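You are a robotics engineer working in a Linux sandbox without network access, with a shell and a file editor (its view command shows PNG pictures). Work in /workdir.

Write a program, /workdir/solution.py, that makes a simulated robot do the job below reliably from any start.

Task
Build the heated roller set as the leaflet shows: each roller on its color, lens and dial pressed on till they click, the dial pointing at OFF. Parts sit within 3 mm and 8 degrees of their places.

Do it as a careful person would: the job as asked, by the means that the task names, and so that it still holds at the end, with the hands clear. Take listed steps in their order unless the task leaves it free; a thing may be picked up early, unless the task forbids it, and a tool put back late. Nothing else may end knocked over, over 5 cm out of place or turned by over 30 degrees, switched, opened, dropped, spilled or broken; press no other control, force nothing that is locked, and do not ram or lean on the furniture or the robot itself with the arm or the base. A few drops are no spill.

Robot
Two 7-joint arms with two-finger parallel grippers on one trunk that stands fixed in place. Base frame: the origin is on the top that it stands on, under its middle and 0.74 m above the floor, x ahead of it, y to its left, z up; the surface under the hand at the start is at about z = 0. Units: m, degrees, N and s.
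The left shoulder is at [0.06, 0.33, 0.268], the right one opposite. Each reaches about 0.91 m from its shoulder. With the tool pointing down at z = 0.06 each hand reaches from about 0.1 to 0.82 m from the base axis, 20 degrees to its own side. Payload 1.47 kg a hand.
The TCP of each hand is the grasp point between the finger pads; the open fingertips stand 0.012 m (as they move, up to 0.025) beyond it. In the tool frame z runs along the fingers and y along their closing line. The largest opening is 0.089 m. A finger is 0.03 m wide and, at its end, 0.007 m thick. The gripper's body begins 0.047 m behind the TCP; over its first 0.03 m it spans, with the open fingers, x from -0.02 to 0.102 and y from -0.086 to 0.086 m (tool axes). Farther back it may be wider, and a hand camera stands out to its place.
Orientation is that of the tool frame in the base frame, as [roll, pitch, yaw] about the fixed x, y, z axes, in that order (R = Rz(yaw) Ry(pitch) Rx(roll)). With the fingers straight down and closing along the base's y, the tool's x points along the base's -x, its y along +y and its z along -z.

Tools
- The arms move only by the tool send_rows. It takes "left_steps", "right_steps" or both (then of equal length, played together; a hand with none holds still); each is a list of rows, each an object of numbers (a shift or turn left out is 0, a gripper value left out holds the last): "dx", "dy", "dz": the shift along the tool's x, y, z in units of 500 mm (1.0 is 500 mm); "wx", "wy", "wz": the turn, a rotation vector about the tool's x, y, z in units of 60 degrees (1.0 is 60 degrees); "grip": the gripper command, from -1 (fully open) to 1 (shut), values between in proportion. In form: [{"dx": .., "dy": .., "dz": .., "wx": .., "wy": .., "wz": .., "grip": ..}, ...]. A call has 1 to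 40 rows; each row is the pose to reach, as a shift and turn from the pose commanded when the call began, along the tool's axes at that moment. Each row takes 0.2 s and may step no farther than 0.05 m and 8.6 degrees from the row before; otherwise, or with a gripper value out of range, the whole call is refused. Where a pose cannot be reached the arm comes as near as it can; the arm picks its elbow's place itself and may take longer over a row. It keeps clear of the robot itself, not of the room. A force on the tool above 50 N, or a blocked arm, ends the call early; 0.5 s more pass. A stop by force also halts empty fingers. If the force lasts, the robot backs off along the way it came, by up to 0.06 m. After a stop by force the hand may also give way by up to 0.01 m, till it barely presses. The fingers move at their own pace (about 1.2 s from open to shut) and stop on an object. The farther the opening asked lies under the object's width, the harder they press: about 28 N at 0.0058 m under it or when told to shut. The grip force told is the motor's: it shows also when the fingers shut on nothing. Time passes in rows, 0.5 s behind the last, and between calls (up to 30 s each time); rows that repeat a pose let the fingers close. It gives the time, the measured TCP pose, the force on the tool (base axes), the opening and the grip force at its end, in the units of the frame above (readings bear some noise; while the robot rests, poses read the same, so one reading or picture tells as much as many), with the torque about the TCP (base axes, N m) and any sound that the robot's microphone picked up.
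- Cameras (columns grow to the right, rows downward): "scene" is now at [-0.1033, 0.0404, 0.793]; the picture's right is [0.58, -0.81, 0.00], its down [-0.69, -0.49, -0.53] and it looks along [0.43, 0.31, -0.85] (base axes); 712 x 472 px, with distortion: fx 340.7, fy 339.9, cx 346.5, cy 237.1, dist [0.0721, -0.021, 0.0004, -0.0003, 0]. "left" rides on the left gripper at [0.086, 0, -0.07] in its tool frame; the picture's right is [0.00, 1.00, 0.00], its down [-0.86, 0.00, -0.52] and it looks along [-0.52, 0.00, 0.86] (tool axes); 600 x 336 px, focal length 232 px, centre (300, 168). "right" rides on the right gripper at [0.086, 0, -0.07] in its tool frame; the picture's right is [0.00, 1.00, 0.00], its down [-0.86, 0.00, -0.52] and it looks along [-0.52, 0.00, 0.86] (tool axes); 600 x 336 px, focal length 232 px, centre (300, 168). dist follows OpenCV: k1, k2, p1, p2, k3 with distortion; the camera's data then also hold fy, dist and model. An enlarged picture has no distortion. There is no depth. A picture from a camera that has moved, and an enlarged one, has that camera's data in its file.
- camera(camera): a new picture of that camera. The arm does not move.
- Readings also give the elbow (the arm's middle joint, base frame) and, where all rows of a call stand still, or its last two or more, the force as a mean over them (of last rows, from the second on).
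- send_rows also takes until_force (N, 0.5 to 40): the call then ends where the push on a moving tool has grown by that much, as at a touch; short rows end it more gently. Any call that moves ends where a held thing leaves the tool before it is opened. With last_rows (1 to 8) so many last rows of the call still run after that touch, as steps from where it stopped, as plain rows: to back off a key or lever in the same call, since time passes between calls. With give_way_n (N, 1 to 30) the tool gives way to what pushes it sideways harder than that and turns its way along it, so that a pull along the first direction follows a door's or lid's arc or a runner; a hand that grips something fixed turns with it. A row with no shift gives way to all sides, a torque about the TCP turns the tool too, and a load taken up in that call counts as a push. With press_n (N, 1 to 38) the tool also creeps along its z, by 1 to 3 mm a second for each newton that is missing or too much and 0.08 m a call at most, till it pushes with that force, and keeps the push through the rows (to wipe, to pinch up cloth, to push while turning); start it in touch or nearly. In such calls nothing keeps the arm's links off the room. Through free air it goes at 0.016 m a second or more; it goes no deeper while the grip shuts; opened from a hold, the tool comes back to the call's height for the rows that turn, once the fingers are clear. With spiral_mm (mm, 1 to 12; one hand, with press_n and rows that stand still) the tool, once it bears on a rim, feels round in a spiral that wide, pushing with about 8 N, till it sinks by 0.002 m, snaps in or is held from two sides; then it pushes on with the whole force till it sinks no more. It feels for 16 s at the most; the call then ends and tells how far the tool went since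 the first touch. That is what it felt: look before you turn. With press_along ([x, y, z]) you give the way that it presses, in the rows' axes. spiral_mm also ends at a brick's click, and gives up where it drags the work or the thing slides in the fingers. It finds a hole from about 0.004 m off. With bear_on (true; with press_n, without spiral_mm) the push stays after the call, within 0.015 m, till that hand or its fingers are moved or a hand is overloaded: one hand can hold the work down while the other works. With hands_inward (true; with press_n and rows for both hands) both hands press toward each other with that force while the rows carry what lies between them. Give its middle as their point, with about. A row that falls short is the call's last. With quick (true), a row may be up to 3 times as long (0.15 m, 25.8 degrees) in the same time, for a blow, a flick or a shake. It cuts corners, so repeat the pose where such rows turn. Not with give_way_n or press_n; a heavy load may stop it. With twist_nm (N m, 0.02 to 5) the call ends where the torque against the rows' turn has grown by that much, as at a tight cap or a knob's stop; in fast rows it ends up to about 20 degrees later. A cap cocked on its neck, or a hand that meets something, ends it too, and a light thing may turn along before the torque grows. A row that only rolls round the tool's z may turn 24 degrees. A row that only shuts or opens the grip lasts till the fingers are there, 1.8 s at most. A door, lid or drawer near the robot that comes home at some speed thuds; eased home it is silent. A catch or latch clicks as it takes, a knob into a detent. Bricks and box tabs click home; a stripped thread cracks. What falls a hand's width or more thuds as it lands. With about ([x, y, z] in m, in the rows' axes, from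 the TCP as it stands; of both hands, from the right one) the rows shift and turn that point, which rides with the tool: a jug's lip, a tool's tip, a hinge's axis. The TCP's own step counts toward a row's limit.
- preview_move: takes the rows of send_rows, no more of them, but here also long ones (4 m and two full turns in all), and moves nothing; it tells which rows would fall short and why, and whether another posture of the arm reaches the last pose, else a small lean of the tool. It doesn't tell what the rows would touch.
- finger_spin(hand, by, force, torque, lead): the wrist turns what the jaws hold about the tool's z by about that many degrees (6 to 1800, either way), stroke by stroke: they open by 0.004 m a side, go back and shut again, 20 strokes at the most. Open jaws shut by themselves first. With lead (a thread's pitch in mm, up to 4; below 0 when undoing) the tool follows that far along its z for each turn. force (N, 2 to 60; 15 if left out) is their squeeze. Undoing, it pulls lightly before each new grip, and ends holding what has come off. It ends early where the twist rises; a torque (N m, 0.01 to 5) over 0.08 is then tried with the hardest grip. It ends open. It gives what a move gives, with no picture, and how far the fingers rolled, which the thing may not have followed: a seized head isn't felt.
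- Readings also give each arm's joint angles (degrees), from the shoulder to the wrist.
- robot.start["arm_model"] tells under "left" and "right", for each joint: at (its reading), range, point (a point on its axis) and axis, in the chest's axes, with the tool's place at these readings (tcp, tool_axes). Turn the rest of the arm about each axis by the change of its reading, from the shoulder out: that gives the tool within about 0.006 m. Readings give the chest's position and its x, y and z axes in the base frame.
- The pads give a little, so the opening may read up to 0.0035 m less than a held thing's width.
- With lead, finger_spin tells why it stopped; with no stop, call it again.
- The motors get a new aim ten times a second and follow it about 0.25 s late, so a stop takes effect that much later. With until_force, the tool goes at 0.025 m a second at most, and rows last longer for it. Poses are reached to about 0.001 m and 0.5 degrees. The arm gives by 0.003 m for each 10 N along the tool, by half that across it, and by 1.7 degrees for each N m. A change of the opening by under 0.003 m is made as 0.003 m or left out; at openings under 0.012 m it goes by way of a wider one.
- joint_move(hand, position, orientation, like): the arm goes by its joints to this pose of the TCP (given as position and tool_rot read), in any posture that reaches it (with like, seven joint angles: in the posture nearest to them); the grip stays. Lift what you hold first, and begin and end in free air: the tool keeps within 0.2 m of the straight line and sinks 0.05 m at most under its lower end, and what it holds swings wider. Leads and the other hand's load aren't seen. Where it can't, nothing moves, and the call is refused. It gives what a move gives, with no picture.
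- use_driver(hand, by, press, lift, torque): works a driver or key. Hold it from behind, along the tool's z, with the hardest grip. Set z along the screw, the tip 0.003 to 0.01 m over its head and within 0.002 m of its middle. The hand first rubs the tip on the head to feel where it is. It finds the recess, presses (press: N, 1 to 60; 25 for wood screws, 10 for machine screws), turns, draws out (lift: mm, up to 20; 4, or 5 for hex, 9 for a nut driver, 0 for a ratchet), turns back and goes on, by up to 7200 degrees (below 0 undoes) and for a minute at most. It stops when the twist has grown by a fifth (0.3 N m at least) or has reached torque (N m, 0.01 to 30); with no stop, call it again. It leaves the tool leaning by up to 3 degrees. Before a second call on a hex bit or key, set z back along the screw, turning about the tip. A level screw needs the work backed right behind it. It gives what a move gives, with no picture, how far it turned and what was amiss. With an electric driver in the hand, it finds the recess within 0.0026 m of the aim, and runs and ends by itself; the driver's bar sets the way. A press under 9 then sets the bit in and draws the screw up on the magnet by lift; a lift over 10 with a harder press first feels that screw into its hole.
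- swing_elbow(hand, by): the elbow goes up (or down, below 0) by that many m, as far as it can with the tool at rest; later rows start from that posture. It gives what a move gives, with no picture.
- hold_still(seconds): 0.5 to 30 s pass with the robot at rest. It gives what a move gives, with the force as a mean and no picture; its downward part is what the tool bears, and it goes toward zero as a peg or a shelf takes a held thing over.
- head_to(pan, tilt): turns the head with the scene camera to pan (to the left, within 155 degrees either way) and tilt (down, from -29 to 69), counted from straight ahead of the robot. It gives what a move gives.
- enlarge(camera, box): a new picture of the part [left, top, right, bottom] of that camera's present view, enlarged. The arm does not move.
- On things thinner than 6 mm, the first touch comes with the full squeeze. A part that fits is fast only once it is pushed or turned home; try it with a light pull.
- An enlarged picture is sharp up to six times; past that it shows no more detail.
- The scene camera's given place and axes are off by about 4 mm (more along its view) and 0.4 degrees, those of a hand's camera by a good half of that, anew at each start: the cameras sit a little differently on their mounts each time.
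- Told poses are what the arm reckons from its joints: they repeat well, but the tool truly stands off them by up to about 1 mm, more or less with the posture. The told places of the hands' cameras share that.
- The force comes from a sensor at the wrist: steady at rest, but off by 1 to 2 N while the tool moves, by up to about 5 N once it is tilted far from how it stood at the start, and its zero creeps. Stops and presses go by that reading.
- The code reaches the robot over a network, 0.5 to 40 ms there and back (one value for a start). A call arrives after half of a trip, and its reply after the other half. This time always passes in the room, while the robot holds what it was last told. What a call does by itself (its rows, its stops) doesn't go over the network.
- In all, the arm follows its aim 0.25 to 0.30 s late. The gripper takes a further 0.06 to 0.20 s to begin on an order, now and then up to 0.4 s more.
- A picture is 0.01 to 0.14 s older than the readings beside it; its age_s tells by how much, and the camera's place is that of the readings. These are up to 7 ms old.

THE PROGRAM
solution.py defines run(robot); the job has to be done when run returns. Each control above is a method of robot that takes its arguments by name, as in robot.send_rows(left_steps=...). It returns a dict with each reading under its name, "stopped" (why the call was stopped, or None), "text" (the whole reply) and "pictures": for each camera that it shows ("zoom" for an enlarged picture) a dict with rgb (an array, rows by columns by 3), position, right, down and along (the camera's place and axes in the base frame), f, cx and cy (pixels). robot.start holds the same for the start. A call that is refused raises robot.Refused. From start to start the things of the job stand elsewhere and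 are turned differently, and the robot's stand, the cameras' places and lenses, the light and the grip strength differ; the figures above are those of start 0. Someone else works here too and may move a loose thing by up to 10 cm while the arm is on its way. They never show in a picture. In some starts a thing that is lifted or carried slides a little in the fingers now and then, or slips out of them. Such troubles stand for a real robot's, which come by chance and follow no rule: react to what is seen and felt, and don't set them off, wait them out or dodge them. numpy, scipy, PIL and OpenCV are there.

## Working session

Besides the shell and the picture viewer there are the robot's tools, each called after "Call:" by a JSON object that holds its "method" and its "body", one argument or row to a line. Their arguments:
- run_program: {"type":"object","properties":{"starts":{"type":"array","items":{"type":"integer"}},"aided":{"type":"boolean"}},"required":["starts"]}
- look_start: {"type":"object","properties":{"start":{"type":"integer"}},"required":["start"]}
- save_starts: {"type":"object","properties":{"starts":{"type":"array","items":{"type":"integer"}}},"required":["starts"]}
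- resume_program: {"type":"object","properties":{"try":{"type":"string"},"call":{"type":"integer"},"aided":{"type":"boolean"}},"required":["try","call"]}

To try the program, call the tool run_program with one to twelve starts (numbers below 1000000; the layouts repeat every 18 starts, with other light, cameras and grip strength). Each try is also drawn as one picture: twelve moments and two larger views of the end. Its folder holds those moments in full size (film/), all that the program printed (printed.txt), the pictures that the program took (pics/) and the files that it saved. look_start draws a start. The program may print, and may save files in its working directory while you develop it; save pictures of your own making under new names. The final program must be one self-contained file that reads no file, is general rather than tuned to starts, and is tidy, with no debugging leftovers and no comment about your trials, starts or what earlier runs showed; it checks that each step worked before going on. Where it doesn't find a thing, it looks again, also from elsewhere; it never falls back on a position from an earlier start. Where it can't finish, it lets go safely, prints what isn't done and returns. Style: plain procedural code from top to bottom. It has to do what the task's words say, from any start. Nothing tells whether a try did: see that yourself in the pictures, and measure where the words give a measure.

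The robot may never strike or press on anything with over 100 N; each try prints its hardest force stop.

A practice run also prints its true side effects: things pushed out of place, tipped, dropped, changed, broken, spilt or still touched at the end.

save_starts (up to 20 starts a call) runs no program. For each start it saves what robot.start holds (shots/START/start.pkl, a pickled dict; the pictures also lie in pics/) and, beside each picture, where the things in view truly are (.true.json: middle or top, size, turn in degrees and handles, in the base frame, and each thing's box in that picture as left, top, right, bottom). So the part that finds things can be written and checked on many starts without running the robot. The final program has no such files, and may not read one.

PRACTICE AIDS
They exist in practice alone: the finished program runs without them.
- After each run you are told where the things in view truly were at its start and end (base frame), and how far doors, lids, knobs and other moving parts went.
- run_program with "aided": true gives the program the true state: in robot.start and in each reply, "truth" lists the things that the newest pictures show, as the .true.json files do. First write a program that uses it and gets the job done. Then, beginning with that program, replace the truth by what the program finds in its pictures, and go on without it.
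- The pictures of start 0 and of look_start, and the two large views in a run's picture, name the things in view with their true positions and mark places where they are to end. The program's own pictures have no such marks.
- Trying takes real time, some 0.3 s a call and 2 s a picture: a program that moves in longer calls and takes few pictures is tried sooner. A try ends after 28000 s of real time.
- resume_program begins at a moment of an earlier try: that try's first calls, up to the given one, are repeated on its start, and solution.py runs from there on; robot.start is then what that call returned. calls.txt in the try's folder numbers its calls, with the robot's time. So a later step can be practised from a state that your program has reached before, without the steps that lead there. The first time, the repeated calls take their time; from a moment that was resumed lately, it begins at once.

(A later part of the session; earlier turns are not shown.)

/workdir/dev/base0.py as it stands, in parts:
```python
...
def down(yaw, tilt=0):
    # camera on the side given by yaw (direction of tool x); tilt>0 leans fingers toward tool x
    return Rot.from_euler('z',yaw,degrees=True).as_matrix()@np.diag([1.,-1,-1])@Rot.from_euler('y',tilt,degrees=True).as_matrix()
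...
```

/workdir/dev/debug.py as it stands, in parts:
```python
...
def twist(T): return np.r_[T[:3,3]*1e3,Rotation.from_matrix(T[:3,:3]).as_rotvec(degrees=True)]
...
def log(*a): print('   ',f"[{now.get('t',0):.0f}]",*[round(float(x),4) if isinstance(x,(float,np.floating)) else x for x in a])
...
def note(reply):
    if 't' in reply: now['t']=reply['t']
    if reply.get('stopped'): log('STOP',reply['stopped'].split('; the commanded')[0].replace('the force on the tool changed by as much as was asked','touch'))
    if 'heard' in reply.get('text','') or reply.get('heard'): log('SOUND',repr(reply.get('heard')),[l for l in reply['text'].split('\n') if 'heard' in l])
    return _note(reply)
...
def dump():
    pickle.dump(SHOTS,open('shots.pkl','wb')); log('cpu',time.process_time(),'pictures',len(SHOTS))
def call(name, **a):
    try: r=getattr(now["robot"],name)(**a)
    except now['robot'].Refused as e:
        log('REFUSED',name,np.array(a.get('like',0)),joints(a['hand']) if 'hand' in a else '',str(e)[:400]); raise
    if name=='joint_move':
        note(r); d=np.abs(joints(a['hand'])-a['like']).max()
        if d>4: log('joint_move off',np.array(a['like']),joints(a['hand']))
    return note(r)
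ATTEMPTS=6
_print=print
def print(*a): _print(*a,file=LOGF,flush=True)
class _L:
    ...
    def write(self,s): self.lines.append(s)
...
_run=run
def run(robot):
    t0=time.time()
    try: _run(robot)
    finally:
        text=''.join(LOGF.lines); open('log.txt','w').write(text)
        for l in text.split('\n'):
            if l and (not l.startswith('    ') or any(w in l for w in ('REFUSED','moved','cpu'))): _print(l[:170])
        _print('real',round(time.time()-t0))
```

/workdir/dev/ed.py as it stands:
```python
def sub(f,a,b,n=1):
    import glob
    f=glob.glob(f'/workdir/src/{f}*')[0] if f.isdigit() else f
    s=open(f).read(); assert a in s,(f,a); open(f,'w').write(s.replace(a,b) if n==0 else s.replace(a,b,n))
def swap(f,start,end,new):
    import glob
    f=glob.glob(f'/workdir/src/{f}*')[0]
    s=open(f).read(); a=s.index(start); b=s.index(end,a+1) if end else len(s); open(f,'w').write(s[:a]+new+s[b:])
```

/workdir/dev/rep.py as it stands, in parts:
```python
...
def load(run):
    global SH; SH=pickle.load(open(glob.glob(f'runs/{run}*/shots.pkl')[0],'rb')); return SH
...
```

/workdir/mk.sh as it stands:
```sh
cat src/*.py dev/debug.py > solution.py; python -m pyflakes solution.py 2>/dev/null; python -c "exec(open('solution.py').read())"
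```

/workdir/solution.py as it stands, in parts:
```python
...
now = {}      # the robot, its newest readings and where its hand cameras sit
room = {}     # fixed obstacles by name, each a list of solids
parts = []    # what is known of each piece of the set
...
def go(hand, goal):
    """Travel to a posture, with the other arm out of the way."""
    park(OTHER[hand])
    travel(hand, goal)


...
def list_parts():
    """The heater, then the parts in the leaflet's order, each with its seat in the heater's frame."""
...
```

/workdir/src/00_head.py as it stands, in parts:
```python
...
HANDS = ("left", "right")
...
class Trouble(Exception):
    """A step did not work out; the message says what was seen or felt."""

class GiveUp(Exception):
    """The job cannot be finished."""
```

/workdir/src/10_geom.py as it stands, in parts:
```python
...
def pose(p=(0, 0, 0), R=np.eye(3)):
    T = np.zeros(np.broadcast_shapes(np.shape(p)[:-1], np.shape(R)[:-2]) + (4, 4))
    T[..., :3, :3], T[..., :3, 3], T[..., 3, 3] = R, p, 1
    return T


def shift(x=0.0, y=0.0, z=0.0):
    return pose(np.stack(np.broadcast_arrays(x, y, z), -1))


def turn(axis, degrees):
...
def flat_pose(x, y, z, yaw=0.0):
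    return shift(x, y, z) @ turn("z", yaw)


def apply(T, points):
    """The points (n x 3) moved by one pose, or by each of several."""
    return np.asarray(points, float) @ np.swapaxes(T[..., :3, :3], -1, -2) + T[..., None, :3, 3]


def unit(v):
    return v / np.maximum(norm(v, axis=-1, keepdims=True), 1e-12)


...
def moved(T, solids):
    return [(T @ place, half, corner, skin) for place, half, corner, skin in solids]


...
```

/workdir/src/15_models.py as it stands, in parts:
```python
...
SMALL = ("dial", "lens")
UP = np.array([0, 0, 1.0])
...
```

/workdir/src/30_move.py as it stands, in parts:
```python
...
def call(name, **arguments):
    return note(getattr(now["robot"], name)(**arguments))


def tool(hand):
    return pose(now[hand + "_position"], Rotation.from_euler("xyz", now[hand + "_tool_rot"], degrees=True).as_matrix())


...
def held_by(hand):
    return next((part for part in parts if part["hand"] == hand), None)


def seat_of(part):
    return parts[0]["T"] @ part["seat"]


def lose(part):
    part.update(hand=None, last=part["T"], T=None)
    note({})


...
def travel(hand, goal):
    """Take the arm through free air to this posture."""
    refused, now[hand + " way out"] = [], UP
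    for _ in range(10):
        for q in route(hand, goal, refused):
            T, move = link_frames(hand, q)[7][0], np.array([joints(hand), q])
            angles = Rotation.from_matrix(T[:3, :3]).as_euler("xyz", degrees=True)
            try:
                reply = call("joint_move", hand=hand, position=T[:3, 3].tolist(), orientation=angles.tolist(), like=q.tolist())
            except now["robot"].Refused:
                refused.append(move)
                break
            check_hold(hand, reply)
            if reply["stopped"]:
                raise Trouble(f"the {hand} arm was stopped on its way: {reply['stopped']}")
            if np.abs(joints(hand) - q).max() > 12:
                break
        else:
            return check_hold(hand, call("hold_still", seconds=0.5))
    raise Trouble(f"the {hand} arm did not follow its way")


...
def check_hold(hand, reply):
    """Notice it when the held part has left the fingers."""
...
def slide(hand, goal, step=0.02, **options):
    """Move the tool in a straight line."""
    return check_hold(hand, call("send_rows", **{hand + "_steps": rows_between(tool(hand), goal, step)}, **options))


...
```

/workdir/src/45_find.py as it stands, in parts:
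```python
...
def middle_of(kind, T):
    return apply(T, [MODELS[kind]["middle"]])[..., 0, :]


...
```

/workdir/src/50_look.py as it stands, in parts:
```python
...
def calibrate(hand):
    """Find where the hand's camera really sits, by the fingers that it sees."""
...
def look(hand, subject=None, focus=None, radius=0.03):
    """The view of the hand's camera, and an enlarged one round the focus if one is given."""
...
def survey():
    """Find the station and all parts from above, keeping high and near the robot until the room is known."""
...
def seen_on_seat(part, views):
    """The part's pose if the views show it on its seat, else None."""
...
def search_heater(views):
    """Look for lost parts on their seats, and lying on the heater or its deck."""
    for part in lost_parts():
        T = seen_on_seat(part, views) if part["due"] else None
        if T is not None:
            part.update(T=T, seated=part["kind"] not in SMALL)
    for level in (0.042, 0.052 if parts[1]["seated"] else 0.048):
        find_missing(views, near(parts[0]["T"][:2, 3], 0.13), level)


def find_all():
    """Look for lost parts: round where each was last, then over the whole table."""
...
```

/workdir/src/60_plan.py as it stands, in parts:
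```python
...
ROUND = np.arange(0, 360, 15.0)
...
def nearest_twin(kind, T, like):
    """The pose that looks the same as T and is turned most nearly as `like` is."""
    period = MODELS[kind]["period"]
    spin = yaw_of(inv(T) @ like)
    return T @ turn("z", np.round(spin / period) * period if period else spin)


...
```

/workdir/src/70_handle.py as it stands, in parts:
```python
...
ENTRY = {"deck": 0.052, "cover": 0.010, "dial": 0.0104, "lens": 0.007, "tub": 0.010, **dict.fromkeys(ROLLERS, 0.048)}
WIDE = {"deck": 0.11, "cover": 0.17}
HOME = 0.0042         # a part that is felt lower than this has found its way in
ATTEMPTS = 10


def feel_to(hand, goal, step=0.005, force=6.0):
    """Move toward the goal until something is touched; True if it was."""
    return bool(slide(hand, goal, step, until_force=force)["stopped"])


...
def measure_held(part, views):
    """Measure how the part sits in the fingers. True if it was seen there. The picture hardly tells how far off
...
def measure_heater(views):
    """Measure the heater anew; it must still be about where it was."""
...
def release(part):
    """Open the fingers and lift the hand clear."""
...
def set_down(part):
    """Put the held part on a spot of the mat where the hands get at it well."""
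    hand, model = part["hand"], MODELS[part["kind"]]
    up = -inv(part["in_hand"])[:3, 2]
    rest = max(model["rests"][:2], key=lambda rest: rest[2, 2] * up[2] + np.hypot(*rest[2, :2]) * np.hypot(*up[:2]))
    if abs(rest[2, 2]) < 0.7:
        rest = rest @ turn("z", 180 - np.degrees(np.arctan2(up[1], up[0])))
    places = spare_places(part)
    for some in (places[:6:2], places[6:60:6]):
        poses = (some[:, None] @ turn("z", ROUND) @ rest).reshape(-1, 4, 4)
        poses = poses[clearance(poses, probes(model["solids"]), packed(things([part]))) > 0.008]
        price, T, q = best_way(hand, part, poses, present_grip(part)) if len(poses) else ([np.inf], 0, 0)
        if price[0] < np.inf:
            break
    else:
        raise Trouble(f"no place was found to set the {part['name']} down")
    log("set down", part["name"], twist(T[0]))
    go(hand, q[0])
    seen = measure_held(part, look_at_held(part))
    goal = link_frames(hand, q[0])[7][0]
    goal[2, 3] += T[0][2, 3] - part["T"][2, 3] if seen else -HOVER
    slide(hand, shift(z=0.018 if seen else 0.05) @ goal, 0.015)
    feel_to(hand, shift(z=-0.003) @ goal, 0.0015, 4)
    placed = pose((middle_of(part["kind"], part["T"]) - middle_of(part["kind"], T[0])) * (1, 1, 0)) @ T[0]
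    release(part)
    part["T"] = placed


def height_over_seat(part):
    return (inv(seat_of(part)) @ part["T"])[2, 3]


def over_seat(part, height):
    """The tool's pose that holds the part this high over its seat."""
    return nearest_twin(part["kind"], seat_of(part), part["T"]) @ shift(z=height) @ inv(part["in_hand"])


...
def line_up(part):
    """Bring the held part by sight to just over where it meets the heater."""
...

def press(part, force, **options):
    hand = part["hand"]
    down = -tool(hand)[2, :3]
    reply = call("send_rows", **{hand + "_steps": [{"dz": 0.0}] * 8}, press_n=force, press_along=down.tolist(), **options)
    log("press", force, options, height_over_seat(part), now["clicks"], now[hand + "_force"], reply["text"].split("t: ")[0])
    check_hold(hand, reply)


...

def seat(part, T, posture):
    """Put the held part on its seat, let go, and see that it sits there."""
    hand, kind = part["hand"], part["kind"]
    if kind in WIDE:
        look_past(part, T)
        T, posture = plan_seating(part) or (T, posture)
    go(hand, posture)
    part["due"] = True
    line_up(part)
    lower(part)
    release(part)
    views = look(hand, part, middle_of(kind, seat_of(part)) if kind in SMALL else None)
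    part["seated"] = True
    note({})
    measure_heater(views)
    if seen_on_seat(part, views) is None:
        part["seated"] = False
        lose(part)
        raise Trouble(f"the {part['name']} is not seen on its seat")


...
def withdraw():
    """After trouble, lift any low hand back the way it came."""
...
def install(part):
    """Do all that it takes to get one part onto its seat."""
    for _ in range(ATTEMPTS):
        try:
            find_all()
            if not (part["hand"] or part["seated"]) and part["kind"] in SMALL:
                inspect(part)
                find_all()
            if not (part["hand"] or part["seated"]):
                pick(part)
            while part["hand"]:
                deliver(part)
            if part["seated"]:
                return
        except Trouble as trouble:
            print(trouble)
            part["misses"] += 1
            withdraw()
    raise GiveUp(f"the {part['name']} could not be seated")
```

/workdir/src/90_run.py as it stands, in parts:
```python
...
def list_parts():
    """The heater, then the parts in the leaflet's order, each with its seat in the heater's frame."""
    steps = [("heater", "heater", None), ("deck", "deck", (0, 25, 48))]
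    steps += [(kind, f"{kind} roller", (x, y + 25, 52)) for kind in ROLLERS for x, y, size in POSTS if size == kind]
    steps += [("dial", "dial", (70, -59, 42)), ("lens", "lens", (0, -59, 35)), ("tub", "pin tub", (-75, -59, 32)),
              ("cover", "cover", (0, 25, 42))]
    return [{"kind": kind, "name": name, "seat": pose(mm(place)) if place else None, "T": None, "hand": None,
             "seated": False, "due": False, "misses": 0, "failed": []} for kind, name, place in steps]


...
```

```bash
cd /workdir && export OMP_NUM_THREADS=1 OPENBLAS_NUM_THREADS=1 && cat > dev/mkres.py <<'EOF'
# usage: mkres.py RUN [K [EXPERIMENT]]: list the pictures of a run, or build a solution.py that goes on from picture K
import sys,glob,pickle,base64,zlib,numpy as np
d=glob.glob(f'runs/{sys.argv[1]}*')[0]; SH=pickle.load(open(d+'/shots.pkl','rb'))
calls=[l.split() for l in open(d+'/calls.txt') if l[0].isdigit()]
pics=[c for c in calls if c[3] in ('camera','enlarge')]; pics=pics[len(pics)-len(SH):]
if len(sys.argv)==2:
    print('; '.join(f"{k}:c{c[0]} t{c[1]} {c[3][0]} "+''.join(p['kind'] for p in s['parts'] if p['hand']) for k,(c,s) in enumerate(zip(pics,SH)) if c[3]=='camera'))
else:
    k=int(sys.argv[2]); s={x:SH[k][x] for x in ('now','room','parts')}
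    src=''.join(open(f).read() for f in sorted(glob.glob('src/*.py')))+open('dev/debug.py').read()
    src+=f"\nimport base64,zlib\nSTATE=pickle.loads(zlib.decompress(base64.b64decode({base64.b64encode(zlib.compress(pickle.dumps(s)))!r})))\n"
    src+='''
def go_on():
    finish()
'''+(open(sys.argv[3]).read() if len(sys.argv)>3 else '')+'''
def _run(robot):
    now.update(STATE['now'],robot=robot); room.update(STATE['room']); parts[:]=[dict(fresh,**p) for fresh,p in zip(list_parts(),STATE['parts'])]
    try: go_on()
    finally: dump()
'''
    open('solution.py','w').write(src); print(d,'call',int(pics[k][0])-1)
EOF
python dev/mkres.py 025_start3; python dev/mkres.py 025_start2 | tail -c 700
```

```text
6:c15 t11.9 c ; 7:c18 t15.6 c ; 8:c21 t19.1 c ; 9:c24 t21.5 c ; 10:c27 t49.8 c ; 11:c30 t54.5 c ; 12:c33 t59.8 c ; 13:c38 t69.7 c ; 14:c40 t71.4 c ; 15:c48 t81.3 c deck; 16:c51 t84.1 c deck; 17:c54 t85.8 c deck; 18:c64 t99.2 c ; 19:c68 t104.8 c ; 20:c70 t106.4 c ; 21:c79 t117.7 c large; 22:c82 t120.5 c large; 24:c93 t133.6 c ; 25:c97 t138.4 c ; 26:c99 t140.0 c ; 27:c107 t149.8 c large; 28:c110 t151.8 c large; 30:c121 t165.1 c ; 31:c125 t169.2 c ; 32:c127 t171.6 c ; 33:c135 t181.1 c large; 34:c138 t183.1 c large; 36:c149 t196.6 c ; 37:c153 t200.1 c ; 38:c155 t201.7 c ; 39:c163 t210.9 c large; 40:c166 t212.9 c large; 42:c177 t226.3 c ; 43:c181 t230.7 c ; 44:c183 t232.3 c ; 45:c192 t244.3 c medium; 46:c195 t246.3 c medium; 48:c206 t260.5 c ; 49:c210 t265.3 c ; 50:c212 t266.9 c ; 51:c220 t276.4 c medium; 52:c223 t278.6 c medium; 54:c234 t292.2 c ; 55:c238 t296.1 c ; 56:c240 t297.8 c ; 57:c248 t307.8 c small; 58:c251 t309.8 c small; 60:c262 t323.4 c ; 61:c266 t327.8 c ; 62:c268 t329.4 c ; 63:c276 t339.2 c small; 64:c279 t341.4 c small; 66:c290 t354.7 c ; 67:c294 t358.7 c ; 68:c296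 t360.3 c ; 69:c305 t371.2 c small; 70:c308 t373.2 c small; 72:c319 t386.8 c ; 73:c324 t391.6 c ; 74:c326 t393.2 c ; 75:c335 t404.2 c small; 76:c338 t406.3 c small; 78:c349 t419.8 c ; 79:c352 t423.8 c ; 81:c358 t431.5 c ; 83:c361 t433.2 c ; 85:c374 t447.7 c dial; 87:c378 t450.2 c dial; 89:c390 t481.1 c ; 91:c394 t484.0 c ; 93:c399 t489.0 c ; 95:c402 t490.7 c ; 97:c409 t497.7 c lens; 99:c413 t502.2 c lens; 101:c418 t507.1 c lens; 103:c421 t508.8 c lens; 105:c437 t532.7 c lens; 107:c441 t535.3 c lens; 109:c451 t547.8 c ; 111:c456 t551.4 c ; 112:c458 t553.0 c ; 113:c466 t562.1 c tub; 114:c469 t564.6 c tub; 116:c479 t576.2 c ; 117:c486 t585.0 c ; 118:c488 t586.6 c ; 119:c497 t597.8 c cover; 120:c500 t600.5 c cover; 121:c503 t602.9 c cover; 122:c512 t614.3 c 
4:c238 t290.4 c small; 55:c241 t292.4 c small; 57:c252 t306.2 c ; 58:c256 t310.0 c ; 59:c258 t311.6 c ; 60:c266 t320.8 c small; 61:c269 t322.9 c small; 63:c280 t336.0 c ; 64:c284 t340.1 c ; 65:c286 t342.4 c ; 66:c295 t353.9 c small; 67:c298 t355.9 c small; 69:c309 t369.3 c ; 70:c314 t374.8 c ; 71:c316 t376.4 c ; 72:c325 t388.3 c small; 73:c328 t390.3 c small; 75:c339 t403.7 c ; 76:c342 t407.1 c ; 78:c348 t413.0 c ; 80:c351 t414.7 c ; 82:c360 t424.4 c dial; 84:c364 t427.1 c dial; 86:c376 t442.7 c ; 88:c380 t446.4 c ; 90:c385 t450.7 c ; 92:c388 t452.4 c ; 94:c395 t459.5 c lens; 96:c398 t461.7 c lens; 98:c401 t463.4 c lens; 100:c404 t465.1 c lens; 102:c414 t476.5 c lens; 103:c417 t478.4 c lens
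```

```bash
cd /workdir && export OMP_NUM_THREADS=1 OPENBLAS_NUM_THREADS=1 && cat > dev/x_dial.py <<'EOF'
def go_on():
    part=held_by('left') or held_by('right'); hand=part['hand']
    line_up(part)
    base=nearest_twin(part['kind'],seat_of(part),part['T'])
    tests=[(0,0,0)]+[(s*r*a,s*r*b,0) for r in (0.7,1.4,2.2) for s in (1,-1) for a,b in ((1,0),(0,1))]+[(0,0,s*w) for w in (4,8,14) for s in (1,-1)]+[(0,0,0)]
    for dx,dy,w in tests:
        at=lambda h: base@flat_pose(dx/1000,dy/1000,h,w)@inv(part['in_hand'])
        slide(hand,at(ENTRY[part['kind']]+0.003))
        feel_to(hand,at(-0.004),0.0012,5)
        _print(dx,dy,w,'h %.1f'%(1000*height_over_seat(part)),now[hand+'_force'])
        slide(hand,at(ENTRY[part['kind']]+0.003),0.006)
    views=look(hand,part,part['T'][:3,3],0.04); measure_held(part,views); measure_heater(views)
EOF
python dev/mkres.py 025_start3 85 dev/x_dial.py
```

```text
runs/025_start3 call 373
```

Call:
{"method": "resume_program", "body": {
  "try": "025_start3",
  "call": 373
}}

```text
start 3: the program ran to its end; ended at 553 s after 90 calls; force stops 0; side effects: rs dial is still touched; picture: runs/027_start3/film.png
truly, at the start (base frame, m): roller heater middle [0.388, 0.186, 0.05], turned -92.0 degrees; roller deck middle [0.259, 0.433, 0.02], turned -94.0 degrees; large roller middle [0.246, -0.022, 0.031], turned -81.0 degrees; large roller middle [0.409, -0.106, 0.031], turned -80.0 degrees; medium roller middle [0.28, -0.152, 0.031], turned -35.0 degrees; small roller middle [0.46, 0.032, 0.031], turned 32.0 degrees; small roller middle [0.227, 0.055, 0.031], turned -20.0 degrees; small roller middle [0.381, 0.009, 0.031], turned -90.0 degrees; small roller middle [0.152, 0.051, 0.031], turned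 -111.0 degrees; medium roller middle [0.313, 0.028, 0.031], turned -6.0 degrees; large roller middle [0.481, -0.067, 0.031], turned -101.0 degrees; large roller middle [0.324, -0.092, 0.031], turned -102.0 degrees; pin tub middle [0.199, 0.215, 0.018], turned 13.0 degrees; roller cover middle [0.431, 0.433, 0.05], turned -89.0 degrees; heat dial middle [0.151, -0.003, 0.009], turned 124.0 degrees; lamp lens middle [0.143, -0.152, 0.007], turned 171.0 degrees
truly, at the end (base frame, m): roller heater middle [0.386, 0.185, 0.05], turned -92.0 degrees; roller deck middle [0.411, 0.184, 0.061], turned -92.0 degrees; large roller middle [0.382, 0.145, 0.083], turned -52.0 degrees; medium roller middle [0.383, 0.185, 0.083], turned -21.0 degrees; small roller middle [0.384, 0.225, 0.083], turned 44.0 degrees; small roller middle [0.436, 0.103, 0.083], turned -7.0 degrees; small roller middle [0.385, 0.265, 0.083], turned -17.0 degrees; large roller middle [0.38, 0.105, 0.083], turned -59.0 degrees; pin tub middle [0.199, 0.215, 0.018], turned 13.0 degrees; roller cover middle [0.431, 0.433, 0.05], turned -89.0 degrees; heat dial middle [0.326, 0.117, 0.063], turned -91.0 degrees; lamp lens middle [0.143, -0.152, 0.007], turned 171.0 degrees; roller set leaflet middle [0.648, 0.09, 0.133], turned -92.0 degrees; air baffle middle [0.27, -0.215, 0.013], turned -90.0 degrees; face plate middle [0.405, -0.227, 0.011], turned -90.0 degrees; diffuser bowl middle [0.365, -0.38, 0.056], turned -90.0 degrees
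0 0 0 h 2.1 [0.3, -1.5, 0.5]
0.7 0.0 0 h 10.2 [-1.0, 0.9, 0.5]
0.0 0.7 0 h 9.5 [-0.8, 0.2, 0.5]
-0.7 -0.0 0 h 8.5 [-0.6, 0.4, 0.4]
-0.0 -0.7 0 h 1.7 [-0.8, 0.5, 0.8]
1.4 0.0 0 h 9.2 [-1.6, 2.6, 1.3]
0.0 1.4 0 h 10.5 [-0.7, 0.3, 0.3]
-1.4 -0.0 0 h 9.8 [-1.0, 0.6, 0.1]
-0.0 -1.4 0 h 1.7 [-0.8, 0.8, 0.4]
2.2 0.0 0 h 10.6 [-0.6, 0.3, 0.5]
0.0 2.2 0 h 10.4 [-1.0, 0.3, 0.9]
-2.2 -0.0 0 h 10.4 [-0.7, 0.2, 0.5]
-0.0 -2.2 0 h 1.8 [-0.8, 0.8, 1.0]
0 0 4 h 10.3 [-1.1, 0.4, 0.9]
0 0 -4 h 10.5 [-1.0, 0.7, 0.7]
0 0 8 h 10.5 [-0.7, 0.5, 0.5]
0 0 -8 h 10.1 [-1.4, 0.6, 0.5]
0 0 14 h 10.3 [-0.8, 0.4, 0.5]
0 0 -14 h 10.6 [-0.7, 0.4, 0.5]
0 0 0 h 10.1 [-0.5, 0.6, 0.5]
    [553] cpu 1.7955 pictures 6
real 307
```

```bash
cd /workdir && export OMP_NUM_THREADS=1 OPENBLAS_NUM_THREADS=1 && cat > dev/x_dial.py <<'EOF'
def push(part,force,**o):
    hand=part['hand']; down=-tool(hand)[2,:3]; t=now['t']; p0=tool(hand)
    r=call("send_rows", **{hand + "_steps": [{"dz": 0.0}] * 8}, press_n=force, press_along=down.tolist(), **o)
    _print('   push',force,o,'h %.1f'%(1000*height_over_seat(part)),'dt %.1f'%(now['t']-t),now[hand+'_force'],twist(inv(p0)@tool(hand)),r['stopped'],[l for l in r['text'].split('\n') if ':' not in l[:22]])
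def go_on():
    part=held_by('left') or held_by('right'); hand=part['hand']
    line_up(part)
    tests=[(1.3,0,0,'A'),(0,1.3,0,'A'),(-1.3,0,0,'G'),(0,1.3,0,'G'),(0,1.3,0,'B'),(2.5,0,0,'B'),(0,-3,0,'B'),(0,0,10,'B'),(0,0,-20,'B')]
    for dx,dy,w,how in tests:
        base=nearest_twin(part['kind'],seat_of(part),part['T'])
        at=lambda h: base@flat_pose(dx/1000,dy/1000,h,w)@inv(part['in_hand'])
        slide(hand,at(ENTRY[part['kind']]+0.003))
        feel_to(hand,at(-0.004),0.0012,5)
        _print(dx,dy,w,how,'h %.1f'%(1000*height_over_seat(part)),now[hand+'_force'])
        if height_over_seat(part)>0.004:
            if how=='A': push(part,11)
            if how=='G': push(part,9,give_way_n=2)
            if how=='B': push(part,10,spiral_mm=4)
        slide(hand,shift(z=0.0154-height_over_seat(part))@tool(hand),0.006)
        H=parts[0]['T']; I=part['in_hand']; views=look(hand,part,apply(part['T'],[(0,0,0.01)])[0],0.04); measure_held(part,views); measure_heater(views)
        _print('   heater',twist(inv(H)@parts[0]['T'])[[0,1,2,5]],'held',twist(inv(I)@part['in_hand']))
EOF
python dev/mkres.py 025_start3 85 dev/x_dial.py
```

```text
runs/025_start3 call 373
```

Call:
{"method": "resume_program", "body": {
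  "try": "025_start3",
  "call": 373
}}

```text
start 3: the program ran to its end; ended at 539 s after 69 calls; force stops 0; side effects: rs dial is still touched; picture: runs/028_start3/film.png
truly, at the start (base frame, m): roller heater middle [0.388, 0.186, 0.05], turned -92.0 degrees; roller deck middle [0.259, 0.433, 0.02], turned -94.0 degrees; large roller middle [0.246, -0.022, 0.031], turned -81.0 degrees; large roller middle [0.409, -0.106, 0.031], turned -80.0 degrees; medium roller middle [0.28, -0.152, 0.031], turned -35.0 degrees; small roller middle [0.46, 0.032, 0.031], turned 32.0 degrees; small roller middle [0.227, 0.055, 0.031], turned -20.0 degrees; small roller middle [0.381, 0.009, 0.031], turned -90.0 degrees; small roller middle [0.152, 0.051, 0.031], turned -111.0 degrees; medium roller middle [0.313, 0.028, 0.031], turned -6.0 degrees; large roller middle [0.481, -0.067, 0.031], turned -101.0 degrees; large roller middle [0.324, -0.092, 0.031], turned -102.0 degrees; pin tub middle [0.199, 0.215, 0.018], turned 13.0 degrees; roller cover middle [0.431, 0.433, 0.05], turned -89.0 degrees; heat dial middle [0.151, -0.003, 0.009], turned 124.0 degrees; lamp lens middle [0.143, -0.152, 0.007], turned 171.0 degrees
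truly, at the end (base frame, m): roller heater middle [0.384, 0.188, 0.05], turned -94.0 degrees; roller deck middle [0.409, 0.186, 0.061], turned -94.0 degrees; large roller middle [0.379, 0.148, 0.083], turned -53.0 degrees; medium roller middle [0.382, 0.188, 0.083], turned -23.0 degrees; small roller middle [0.384, 0.228, 0.083], turned 41.0 degrees; small roller middle [0.432, 0.105, 0.083], turned -8.0 degrees; small roller middle [0.386, 0.268, 0.083], turned -20.0 degrees; medium roller middle [0.437, 0.185, 0.083], turned -23.0 degrees; large roller middle [0.439, 0.224, 0.083], turned -30.0 degrees; large roller middle [0.377, 0.108, 0.083], turned -60.0 degrees; pin tub middle [0.199, 0.215, 0.018], turned 13.0 degrees; roller cover middle [0.431, 0.433, 0.05], turned -89.0 degrees; heat dial middle [0.321, 0.122, 0.066], turned -114.0 degrees; lamp lens middle [0.143, -0.152, 0.007], turned 171.0 degrees; roller set leaflet middle [0.648, 0.09, 0.133], turned -92.0 degrees; air baffle middle [0.27, -0.215, 0.013], turned -90.0 degrees
ut the tool's z of: [220.0, -170.0]"]
   heater [-0.5  -1.31 -0.19 -1.04] held [ 0.11 -0.5   0.19 -1.9  -0.34 -0.24]
-1.3 0 0 G h 8.9 [-0.6, -2.2, 1.5]
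   push 9 {'give_way_n': 2} h 2.0 dt 2.1 [-2.3, -0.4, 6.6] [-0.2   0.53  6.91  0.1  -0.    0.  ] None ["left joints allow a turn about the tool's z of: [220.0, -170.0]"]
   heater [-1.08 -0.38  0.02 -0.49] held [-0.01 -0.01 -0.02 -0.18 -0.03  0.1 ]
0 1.3 0 G h 9.2 [-0.6, 0.5, 0.2]
   push 9 {'give_way_n': 2} h 1.9 dt 2.1 [-0.5, -0.7, 5.0] [-0.44 -1.14  7.28 -0.2   0.2   0.  ] None ["left joints allow a turn about the tool's z of: [220.0, -170.0]"]
   heater [-0.25 -0.92 -0.02 -0.34] held [ 0.02  0.01 -0.    0.02 -0.1  -0.02]
0 1.3 0 B h 8.9 [-1.1, 1.0, 0.4]
   push 10 {'spiral_mm': 4} h 1.8 dt 17.8 [-7.1, 0.7, 9.9] [ 0.17 -2.44  7.09 -0.18 -0.09 -0.6 ] None ["left joints allow a turn about the tool's z of: [220.0, -170.0]", 'the left tool went since the first touch: [-0.0004, 0.0027, 0.0]']
   heater [-1.71  0.89  0.15 -0.74] held [ 0.03 -0.02  0.   -0.1  -0.09  0.09]
2.5 0 0 B h 10.6 [-0.8, 0.7, 0.7]
   push 10 {'spiral_mm': 4} h 1.8 dt 5.5 [-1.1, 0.5, 2.6] [-0.3  -3.29  8.78  0.   -0.   -0.  ] stopped in row 8 (left hand): it sank and bears again, or is held from two sides; the commanded pose is now the measured one ["left joints allow a turn about the tool's z of: [230.0, -170.0]", 'the left tool went since the first touch: [-0.001, 0.0036, -0.0088]', 'stopped in row 8 (left hand): it sank and bears again, or is held from two sides; the commanded pose is now the measured one']
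   heater [ 0.44 -0.34  0.   -0.27] held [-0.03  0.    0.01  0.08  0.08 -0.02]
0 -3 0 B h 10.6 [-0.8, 0.5, 0.5]
   push 10 {'spiral_mm': 4} h 1.8 dt 3.0 [-0.8, 0.2, 2.0] [-0.4  -0.24  8.79  0.5   0.2  -0.1 ] stopped in row 8 (left hand): it sank and bears again, or is held from two sides; the commanded pose is now the measured one ["left joints allow a turn about the tool's z of: [220.0, -170.0]", 'the left tool went since the first touch: [-0.0007, 0.0007, -0.0088]', 'stopped in row 8 (left hand): it sank and bears again, or is held from two sides; the commanded pose is now the measured one']
   heater [ 0.1  -2.63 -0.05 -0.62] held [ 0.01  0.    0.    0.01 -0.04  0.04]
0 0 10 B h 2.0 [-1.0, 0.3, 0.9]
   heater [-0.47  0.13  0.49 -0.08] held [-0.01 -0.01  0.01  0.01  0.05  0.06]
0 0 -20 B h 1.5 [-0.9, 0.6, 1.3]
   heater [-0.14  0.37  0.11  0.08] held [ 0.04  0.1   0.04  0.87 -0.12  0.08]
    [538] cpu 3.5583 pictures 22
real 385
```

```bash
cd /workdir && export OMP_NUM_THREADS=1 OPENBLAS_NUM_THREADS=1 && cat > /tmp/e.py <<'EOF'
exec(open('dev/ed.py').read())
sub('00','''class GiveUp(Exception):''','''class Refusal(Trouble):
    """The robot refused a call, and nothing moved."""


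class GiveUp(Exception):''')
sub('30','''    return note(getattr(now["robot"], name)(**arguments))
''','''    try:
        return note(getattr(now["robot"], name)(**arguments))
    except now["robot"].Refused as reason:
        raise Refusal(f"{name} was refused: {reason}") from reason
''')
sub('30','''except now["robot"].Refused:
                refused''','''except Refusal:
                refused''')
sub('dev/debug.py','''str(e)[:400]); raise''','''str(e)[:400]); raise Refusal(str(e))''')
swap('70','def press(','def seat(','''def press(part, force, lean=(1, 1, 1), **options):
    """Push the held part down with this force; `lean` scales the way of the push along the tool's axes."""
    hand = part["hand"]
    way = unit(-tool(hand)[2, :3] * lean)
    reply = call("send_rows", **{hand + "_steps": [{"dz": 0.0}] * 8}, press_n=force, press_along=way.tolist(), **options)
    log("press", force, options, height_over_seat(part), now["clicks"], now[hand + "_force"])
    check_hold(hand, reply)


def lower(part):
    """Lower the lined-up part by feel; press the dial or the lens until it clicks."""
    hand, kind = part["hand"], part["kind"]
    now["clicks"] = 0
    for height, step in ((ENTRY[kind] - 0.008, 0.0015), (0.004, 0.005), (-0.006, 0.001)):
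        if height < height_over_seat(part) - 0.002 and feel_to(hand, over_seat(part, height), step, 5):
            break
    log("lowered", height_over_seat(part), now[hand + "_force"], now[hand + "_torque"])
    if height_over_seat(part) > HOME and kind not in WIDE:
        press(part, 9, give_way_n=2)
    if height_over_seat(part) > HOME and (kind in SMALL or part["misses"]):
        press(part, 10, spiral_mm=5)
    if height_over_seat(part) > HOME and not (kind in SMALL and now["clicks"]):
        raise Trouble(f"the {part['name']} stopped {height_over_seat(part) * 1000:.0f} mm over its seat")
    if kind in SMALL:
        for force in (16, 24, 34):
            if not now["clicks"]:
                press(part, force, ARM_GIVE)
        if not now["clicks"] and not feel_to(hand, shift(z=0.005) @ tool(hand), 0.0005, 3):
            raise Trouble(f"the {part['name']} did not click home")
        part["fast"] = True


''')
sub('70','''ATTEMPTS = 10
''','''ARM_GIVE = (0.5, 0.5, 1)  # how the arm gives along the tool's axes; a push leaning so presses straight down
ATTEMPTS = 10
''')
sub('70','''    if seen_on_seat(part, views) is None:
        part["seated"] = False
        lose(part)
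        raise Trouble(f"the {part['name']} is not seen on its seat")
''','''    if seen_on_seat(part, views) is None:
        part["seated"] = False
        lose(part)
        raise Trouble(f"the {part['name']} is not seen on its seat")
''')
sub('50','''part.update(T=T, seated=part["kind"] not in SMALL)''','''part.update(T=T, seated=part["fast"] or part["kind"] not in SMALL)''')
sub('90','''"seated": False, "due": False,''','''"seated": False, "due": False, "fast": False,''')
# set down: plan a little over the mat, then feel for it
sub('70','''        poses = (some[:, None] @ turn("z", ROUND) @ rest).reshape(-1, 4, 4)
''','''        poses = (some[:, None] @ flat_pose(0, 0, 0.004, ROUND) @ rest).reshape(-1, 4, 4)
''')
sub('70','''    slide(hand, shift(z=0.018 if seen else 0.05) @ goal, 0.015)
    feel_to(hand, shift(z=-0.003) @ goal, 0.0015, 4)
    placed = pose((middle_of(part["kind"], part["T"]) - middle_of(part["kind"], T[0])) * (1, 1, 0)) @ T[0]
''','''    slide(hand, shift(z=0.014 if seen else 0.05) @ goal, 0.015)
    feel_to(hand, shift(z=-0.009) @ goal, 0.0015, 4)
    placed = shift(*(middle_of(part["kind"], part["T"]) - middle_of(part["kind"], T[0]))[:2], -0.004) @ T[0]
''')
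swap('90','def run(robot):',None,'''def let_go():
    """Put down whatever is still held, and lift the hands clear."""
    for part in parts:
        for way in (set_down, put_down_here):
            try:
                if part["hand"]:
                    way(part)
            except Trouble as trouble:
                print(trouble)
    withdraw()


def finish():
    """Seat all parts that are not seated yet, and tell how the job stands."""
    try:
        for part in parts[1:]:
            install(part)
    except GiveUp as reason:
        print("Stopped:", reason)
        let_go()
    missing = [part["name"] for part in parts[1:] if not part["seated"]]
    print("Not done: " + ", ".join(missing) if missing else "The roller set is built.")


def run(robot):
    now.clear()
    room.clear()
    now.update({"robot": robot, "clicks": 0, "busy hand": "left", "left way out": UP, "right way out": UP})
    parts[:] = list_parts()
    note(robot.start)
    try:
        for hand in HANDS:
            calibrate(hand)
        survey()
    except (Trouble, GiveUp) as reason:
        print("Nothing is done:", reason)
    else:
        finish()
    dump()


''')
sub('70','''def height_over_seat(part):''','''def put_down_here(part):
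    """Lower the held part onto whatever is under it, and let go."""
    feel_to(part["hand"], shift(z=-part["T"][2, 3] - 0.02) @ tool(part["hand"]))
    release(part)


def height_over_seat(part):''')
sub('70','''    for _ in range(ATTEMPTS):
        try:
            find_all()''','''    for _ in range(ATTEMPTS):
        try:
            find_all()''')
EOF
python /tmp/e.py; sh mk.sh; sed -i 's/^ATTEMPTS=6/ATTEMPTS=8/' dev/debug.py; sh mk.sh
```

```text
(no output)
```

Call:
{"method": "run_program", "body": {
  "starts": [0,1,2,12]
}}

```text
start 0: the program ran to its end; ended at 228 s after 177 calls; force stops 0; side effects: none; picture: runs/029_start0/film.png
truly, at the start (base frame, m): roller heater middle [0.383, 0.262, 0.05], turned -90.0 degrees; roller deck middle [0.139, 0.467, 0.017], turned -176.0 degrees; large roller middle [0.381, -0.015, 0.031], turned -90.0 degrees; large roller middle [0.565, 0.073, 0.031], turned -96.0 degrees; medium roller middle [0.309, -0.015, 0.031], turned -90.0 degrees; small roller middle [0.453, 0.109, 0.031], turned -90.0 degrees; small roller middle [0.309, 0.047, 0.031], turned -90.0 degrees; small roller middle [0.381, 0.109, 0.031], turned -90.0 degrees; small roller middle [0.266, 0.205, 0.031], turned -64.0 degrees; medium roller middle [0.329, 0.108, 0.031], turned 94.0 degrees; large roller middle [0.475, 0.051, 0.031], turned -87.0 degrees; large roller middle [0.42, 0.036, 0.031], turned -89.0 degrees; pin tub middle [0.21, 0.246, 0.018], turned 66.0 degrees; roller cover middle [0.407, 0.513, 0.05], turned -92.0 degrees; heat dial middle [0.247, 0.092, 0.009], turned 108.0 degrees; lamp lens middle [0.215, -0.006, 0.007], turned 56.0 degrees
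truly, at the end (base frame, m): roller heater middle [0.383, 0.262, 0.05], turned -90.0 degrees; roller deck middle [0.408, 0.261, 0.061], turned 90.0 degrees; large roller middle [0.381, -0.015, 0.031], turned -90.0 degrees; large roller middle [0.565, 0.073, 0.031], turned -96.0 degrees; medium roller middle [0.309, -0.015, 0.031], turned -90.0 degrees; small roller middle [0.453, 0.109, 0.031], turned -90.0 degrees; small roller middle [0.309, 0.047, 0.031], turned -90.0 degrees; small roller middle [0.381, 0.109, 0.031], turned -90.0 degrees; small roller middle [0.266, 0.205, 0.031], turned -64.0 degrees; medium roller middle [0.329, 0.108, 0.031], turned 94.0 degrees; large roller middle [0.475, 0.051, 0.031], turned -87.0 degrees; large roller middle [0.437, 0.342, 0.083], turned -73.0 degrees; pin tub middle [0.21, 0.246, 0.018], turned 66.0 degrees; roller cover middle [0.407, 0.513, 0.05], turned -92.0 degrees; heat dial middle [0.247, 0.092, 0.009], turned 108.0 degrees; lamp lens middle [0.215, -0.006, 0.007], turned 56.0 degrees
    [99] moved dial [246.31  92.03   0.01]
things round the large roller are not as they were
    [111] moved dial [246.56  92.46  -0.1 ]
    [113] moved dial [247.13  92.24  -0.01]
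things round the large roller are not as they were
    [127] moved dial [246.64  90.51   0.  ]
    [160] moved dial [247.31  92.57  -0.13]
things round the large roller are not as they were
    [170] moved dial [248.01  90.52   0.  ]
things round the large roller are not as they were
    [181] moved dial [245.25  91.96   0.  ]
things round the large roller are not as they were
    [189] moved dial [246.97  90.57  -0.  ]
things round the large roller are not as they were
    [196] moved dial [245.82  92.69  -0.  ]
    [198] moved dial [247.26  92.38  -0.05]
things round the large roller are not as they were
    [207] moved dial [247.51  90.66  -0.  ]
things round the large roller are not as they were
    [214] moved dial [246.44  90.66   0.01]
    [215] moved dial [247.5   92.38  -0.04]
things round the large roller are not as they were
    [226] moved dial [245.77  93.24   0.  ]
things round the large roller are not as they were
Stopped: the large roller could not be seated
Not done: large roller, large roller, large roller, medium roller, medium roller, small roller, small roller, small roller, small roller, dial, lens, pin tub, cover
    [228] cpu 40.2239 pictures 48
real 372

start 1: the program ran to its end; ended at 659 s after 560 calls; force stops 0; side effects: none; picture: runs/029_start1/film.png
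truly, at the start (base frame, m): roller heater middle [0.294, 0.325, 0.05], turned -87.0 degrees; roller deck middle [0.055, 0.512, 0.013], turned -164.0 degrees; large roller middle [0.307, 0.017, 0.031], turned -91.0 degrees; large roller middle [0.528, 0.119, 0.031], turned -71.0 degrees; medium roller middle [0.259, 0.035, 0.031], turned -90.0 degrees; small roller middle [0.518, 0.192, 0.031], turned -163.0 degrees; small roller middle [0.378, 0.163, 0.031], turned 77.0 degrees; small roller middle [0.331, 0.159, 0.031], turned -90.0 degrees; small roller middle [0.161, 0.269, 0.031], turned -168.0 degrees; medium roller middle [0.259, 0.159, 0.031], turned -90.0 degrees; large roller middle [0.472, 0.117, 0.031], turned -88.0 degrees; large roller middle [0.354, 0.099, 0.031], turned -57.0 degrees; pin tub middle [0.039, 0.183, 0.018], turned 51.0 degrees; roller cover middle [0.369, 0.581, 0.05], turned -92.0 degrees; heat dial middle [0.117, 0.183, 0.009], turned -115.0 degrees; lamp lens middle [0.149, 0.003, 0.007], turned 96.0 degrees
truly, at the end (base frame, m): roller heater middle [0.293, 0.325, 0.05], turned -86.0 degrees; roller deck middle [0.318, 0.326, 0.061], turned 94.0 degrees; large roller middle [0.341, 0.408, 0.083], turned 17.0 degrees; large roller middle [0.343, 0.368, 0.083], turned -22.0 degrees; medium roller middle [0.346, 0.328, 0.083], turned -27.0 degrees; small roller middle [0.35, 0.249, 0.083], turned -159.0 degrees; small roller middle [0.287, 0.366, 0.083], turned 20.0 degrees; small roller middle [0.285, 0.405, 0.083], turned -27.0 degrees; small roller middle [0.349, 0.289, 0.083], turned 135.0 degrees; medium roller middle [0.291, 0.325, 0.083], turned -56.0 degrees; large roller middle [0.295, 0.246, 0.083], turned -40.0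 degrees; large roller middle [0.292, 0.285, 0.083], turned -83.0 degrees; pin tub middle [0.229, 0.397, 0.05], turned -142.0 degrees; roller cover middle [0.319, 0.327, 0.092], turned -86.0 degrees; heat dial middle [0.238, 0.252, 0.051], turned -89.0 degrees; lamp lens middle [0.234, 0.321, 0.045], turned -116.0 degrees
the lens has turned in the fingers
the lens did not click home
The roller set is built.
    [659] cpu 54.7673 pictures 138
real 1192

start 2: the program ran to its end; ended at 573 s after 500 calls; force stops 0; side effects: none; picture: runs/029_start2/film.png
truly, at the start (base frame, m): roller heater middle [0.385, 0.173, 0.05], turned -87.0 degrees; roller deck middle [0.203, 0.467, 0.018], turned -14.0 degrees; large roller middle [0.381, -0.116, 0.031], turned -90.0 degrees; large roller middle [0.453, -0.116, 0.031], turned -90.0 degrees; medium roller middle [0.185, -0.115, 0.031], turned 12.0 degrees; small roller middle [0.415, 0.018, 0.031], turned 159.0 degrees; small roller middle [0.309, -0.054, 0.031], turned -90.0 degrees; small roller middle [0.365, 0.023, 0.031], turned -2.0 degrees; small roller middle [0.112, 0.064, 0.031], turned -101.0 degrees; medium roller middle [0.309, 0.009, 0.031], turned -90.0 degrees; large roller middle [0.472, -0.014, 0.031], turned -87.0 degrees; large roller middle [0.358, -0.06, 0.031], turned -101.0 degrees; pin tub middle [0.212, 0.09, 0.018], turned 66.0 degrees; roller cover middle [0.404, 0.426, 0.05], turned -85.0 degrees; heat dial middle [0.093, -0.071, 0.009], turned -70.0 degrees; lamp lens middle [0.196, -0.169, 0.007], turned -170.0 degrees
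truly, at the end (base frame, m): roller heater middle [0.387, 0.171, 0.05], turned -87.0 degrees; roller deck middle [0.412, 0.172, 0.061], turned -87.0 degrees; large roller middle [0.386, 0.131, 0.083], turned -87.0 degrees; large roller middle [0.439, 0.214, 0.083], turned -42.0 degrees; medium roller middle [0.384, 0.171, 0.083], turned 59.0 degrees; small roller middle [0.444, 0.094, 0.083], turned 132.0 degrees; small roller middle [0.38, 0.251, 0.083], turned -42.0 degrees; small roller middle [0.382, 0.211, 0.083], turned 16.0 degrees; small roller middle [0.442, 0.134, 0.083], turned 7.0 degrees; medium roller middle [0.44, 0.174, 0.083], turned -87.0 degrees; large roller middle [0.436, 0.254, 0.083], turned -39.0 degrees; large roller middle [0.389, 0.09, 0.083], turned -128.0 degrees; pin tub middle [0.324, 0.243, 0.05], turned 129.0 degrees; roller cover middle [0.412, 0.172, 0.092], turned -87.0 degrees; heat dial middle [0.332, 0.098, 0.052], turned -89.0 degrees; lamp lens middle [0.328, 0.168, 0.045], turned -99.0 degrees
    [348] REFUSED joint_move [ 55.96 -24.25   7.98 108.91  -3.84  57.92 -57.85] [138.4  11.7 -95.1 130.9  14.9  51.2 -71.6] it found no way there; nothing moved
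    [348] REFUSED joint_move [ 43.14 -19.29  -1.27 116.28 -13.46  61.69 -73.25] [138.4  11.7 -95.1 130.9  14.9  51.2 -71.6] it found no way there; nothing moved
The roller set is built.
    [573] cpu 48.3689 pictures 120
real 1069

start 12: the program ran to its end; ended at 213 s after 163 calls; force stops 0; side effects: none; picture: runs/029_start12/film.png
truly, at the start (base frame, m): roller heater middle [0.314, 0.283, 0.05], turned -92.0 degrees; roller deck middle [0.008, 0.507, 0.013], turned -132.0 degrees; large roller middle [0.244, -0.019, 0.031], turned -92.0 degrees; large roller middle [0.484, 0.055, 0.031], turned -84.0 degrees; medium roller middle [0.053, 0.089, 0.031], turned -28.0 degrees; small roller middle [0.397, 0.09, 0.031], turned -161.0 degrees; small roller middle [0.196, 0.058, 0.031], turned 64.0 degrees; small roller middle [0.281, 0.109, 0.031], turned -90.0 degrees; small roller middle [0.137, 0.109, 0.031], turned -90.0 degrees; medium roller middle [0.209, 0.109, 0.031], turned -90.0 degrees; large roller middle [0.415, -0.007, 0.031], turned -131.0 degrees; large roller middle [0.323, 0.041, 0.031], turned -71.0 degrees; pin tub middle [0.036, 0.222, 0.018], turned 1.0 degrees; roller cover middle [0.317, 0.532, 0.05], turned -90.0 degrees; heat dial middle [0.077, 0.015, 0.009], turned -119.0 degrees; lamp lens middle [0.079, -0.067, 0.007], turned 64.0 degrees
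truly, at the end (base frame, m): roller heater middle [0.314, 0.283, 0.05], turned -92.0 degrees; roller deck middle [0.339, 0.282, 0.061], turned 88.0 degrees; large roller middle [0.369, 0.361, 0.083], turned -79.0 degrees; large roller middle [0.309, 0.204, 0.083], turned -38.0 degrees; medium roller middle [0.053, 0.089, 0.031], turned -28.0 degrees; small roller middle [0.397, 0.09, 0.031], turned -161.0 degrees; small roller middle [0.196, 0.058, 0.031], turned 64.0 degrees; small roller middle [0.281, 0.109, 0.031], turned -90.0 degrees; small roller middle [0.137, 0.109, 0.031], turned -90.0 degrees; medium roller middle [0.209, 0.109, 0.031], turned -90.0 degrees; large roller middle [0.368, 0.321, 0.083], turned -88.0 degrees; large roller middle [0.416, 0.218, 0.017], turned -179.0 degrees; pin tub middle [0.036, 0.222, 0.018], turned 1.0 degrees; roller cover middle [0.317, 0.532, 0.05], turned -90.0 degrees; heat dial middle [0.077, 0.015, 0.009], turned -119.0 degrees; lamp lens middle [0.079, -0.067, 0.007], turned 64.0 degrees
the large roller is no longer between the fingers
things round the large roller are not as they were
neither hand can get at the large roller
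neither hand can get at the large roller
neither hand can get at the large roller
neither hand can get at the large roller
neither hand can get at the large roller
neither hand can get at the large roller
neither hand can get at the large roller
neither hand can get at the large roller
Stopped: the large roller could not be seated
Not done: large roller, medium roller, medium roller, small roller, small roller, small roller, small roller, dial, lens, pin tub, cover
    [213] cpu 38.7784 pictures 39
real 399
```

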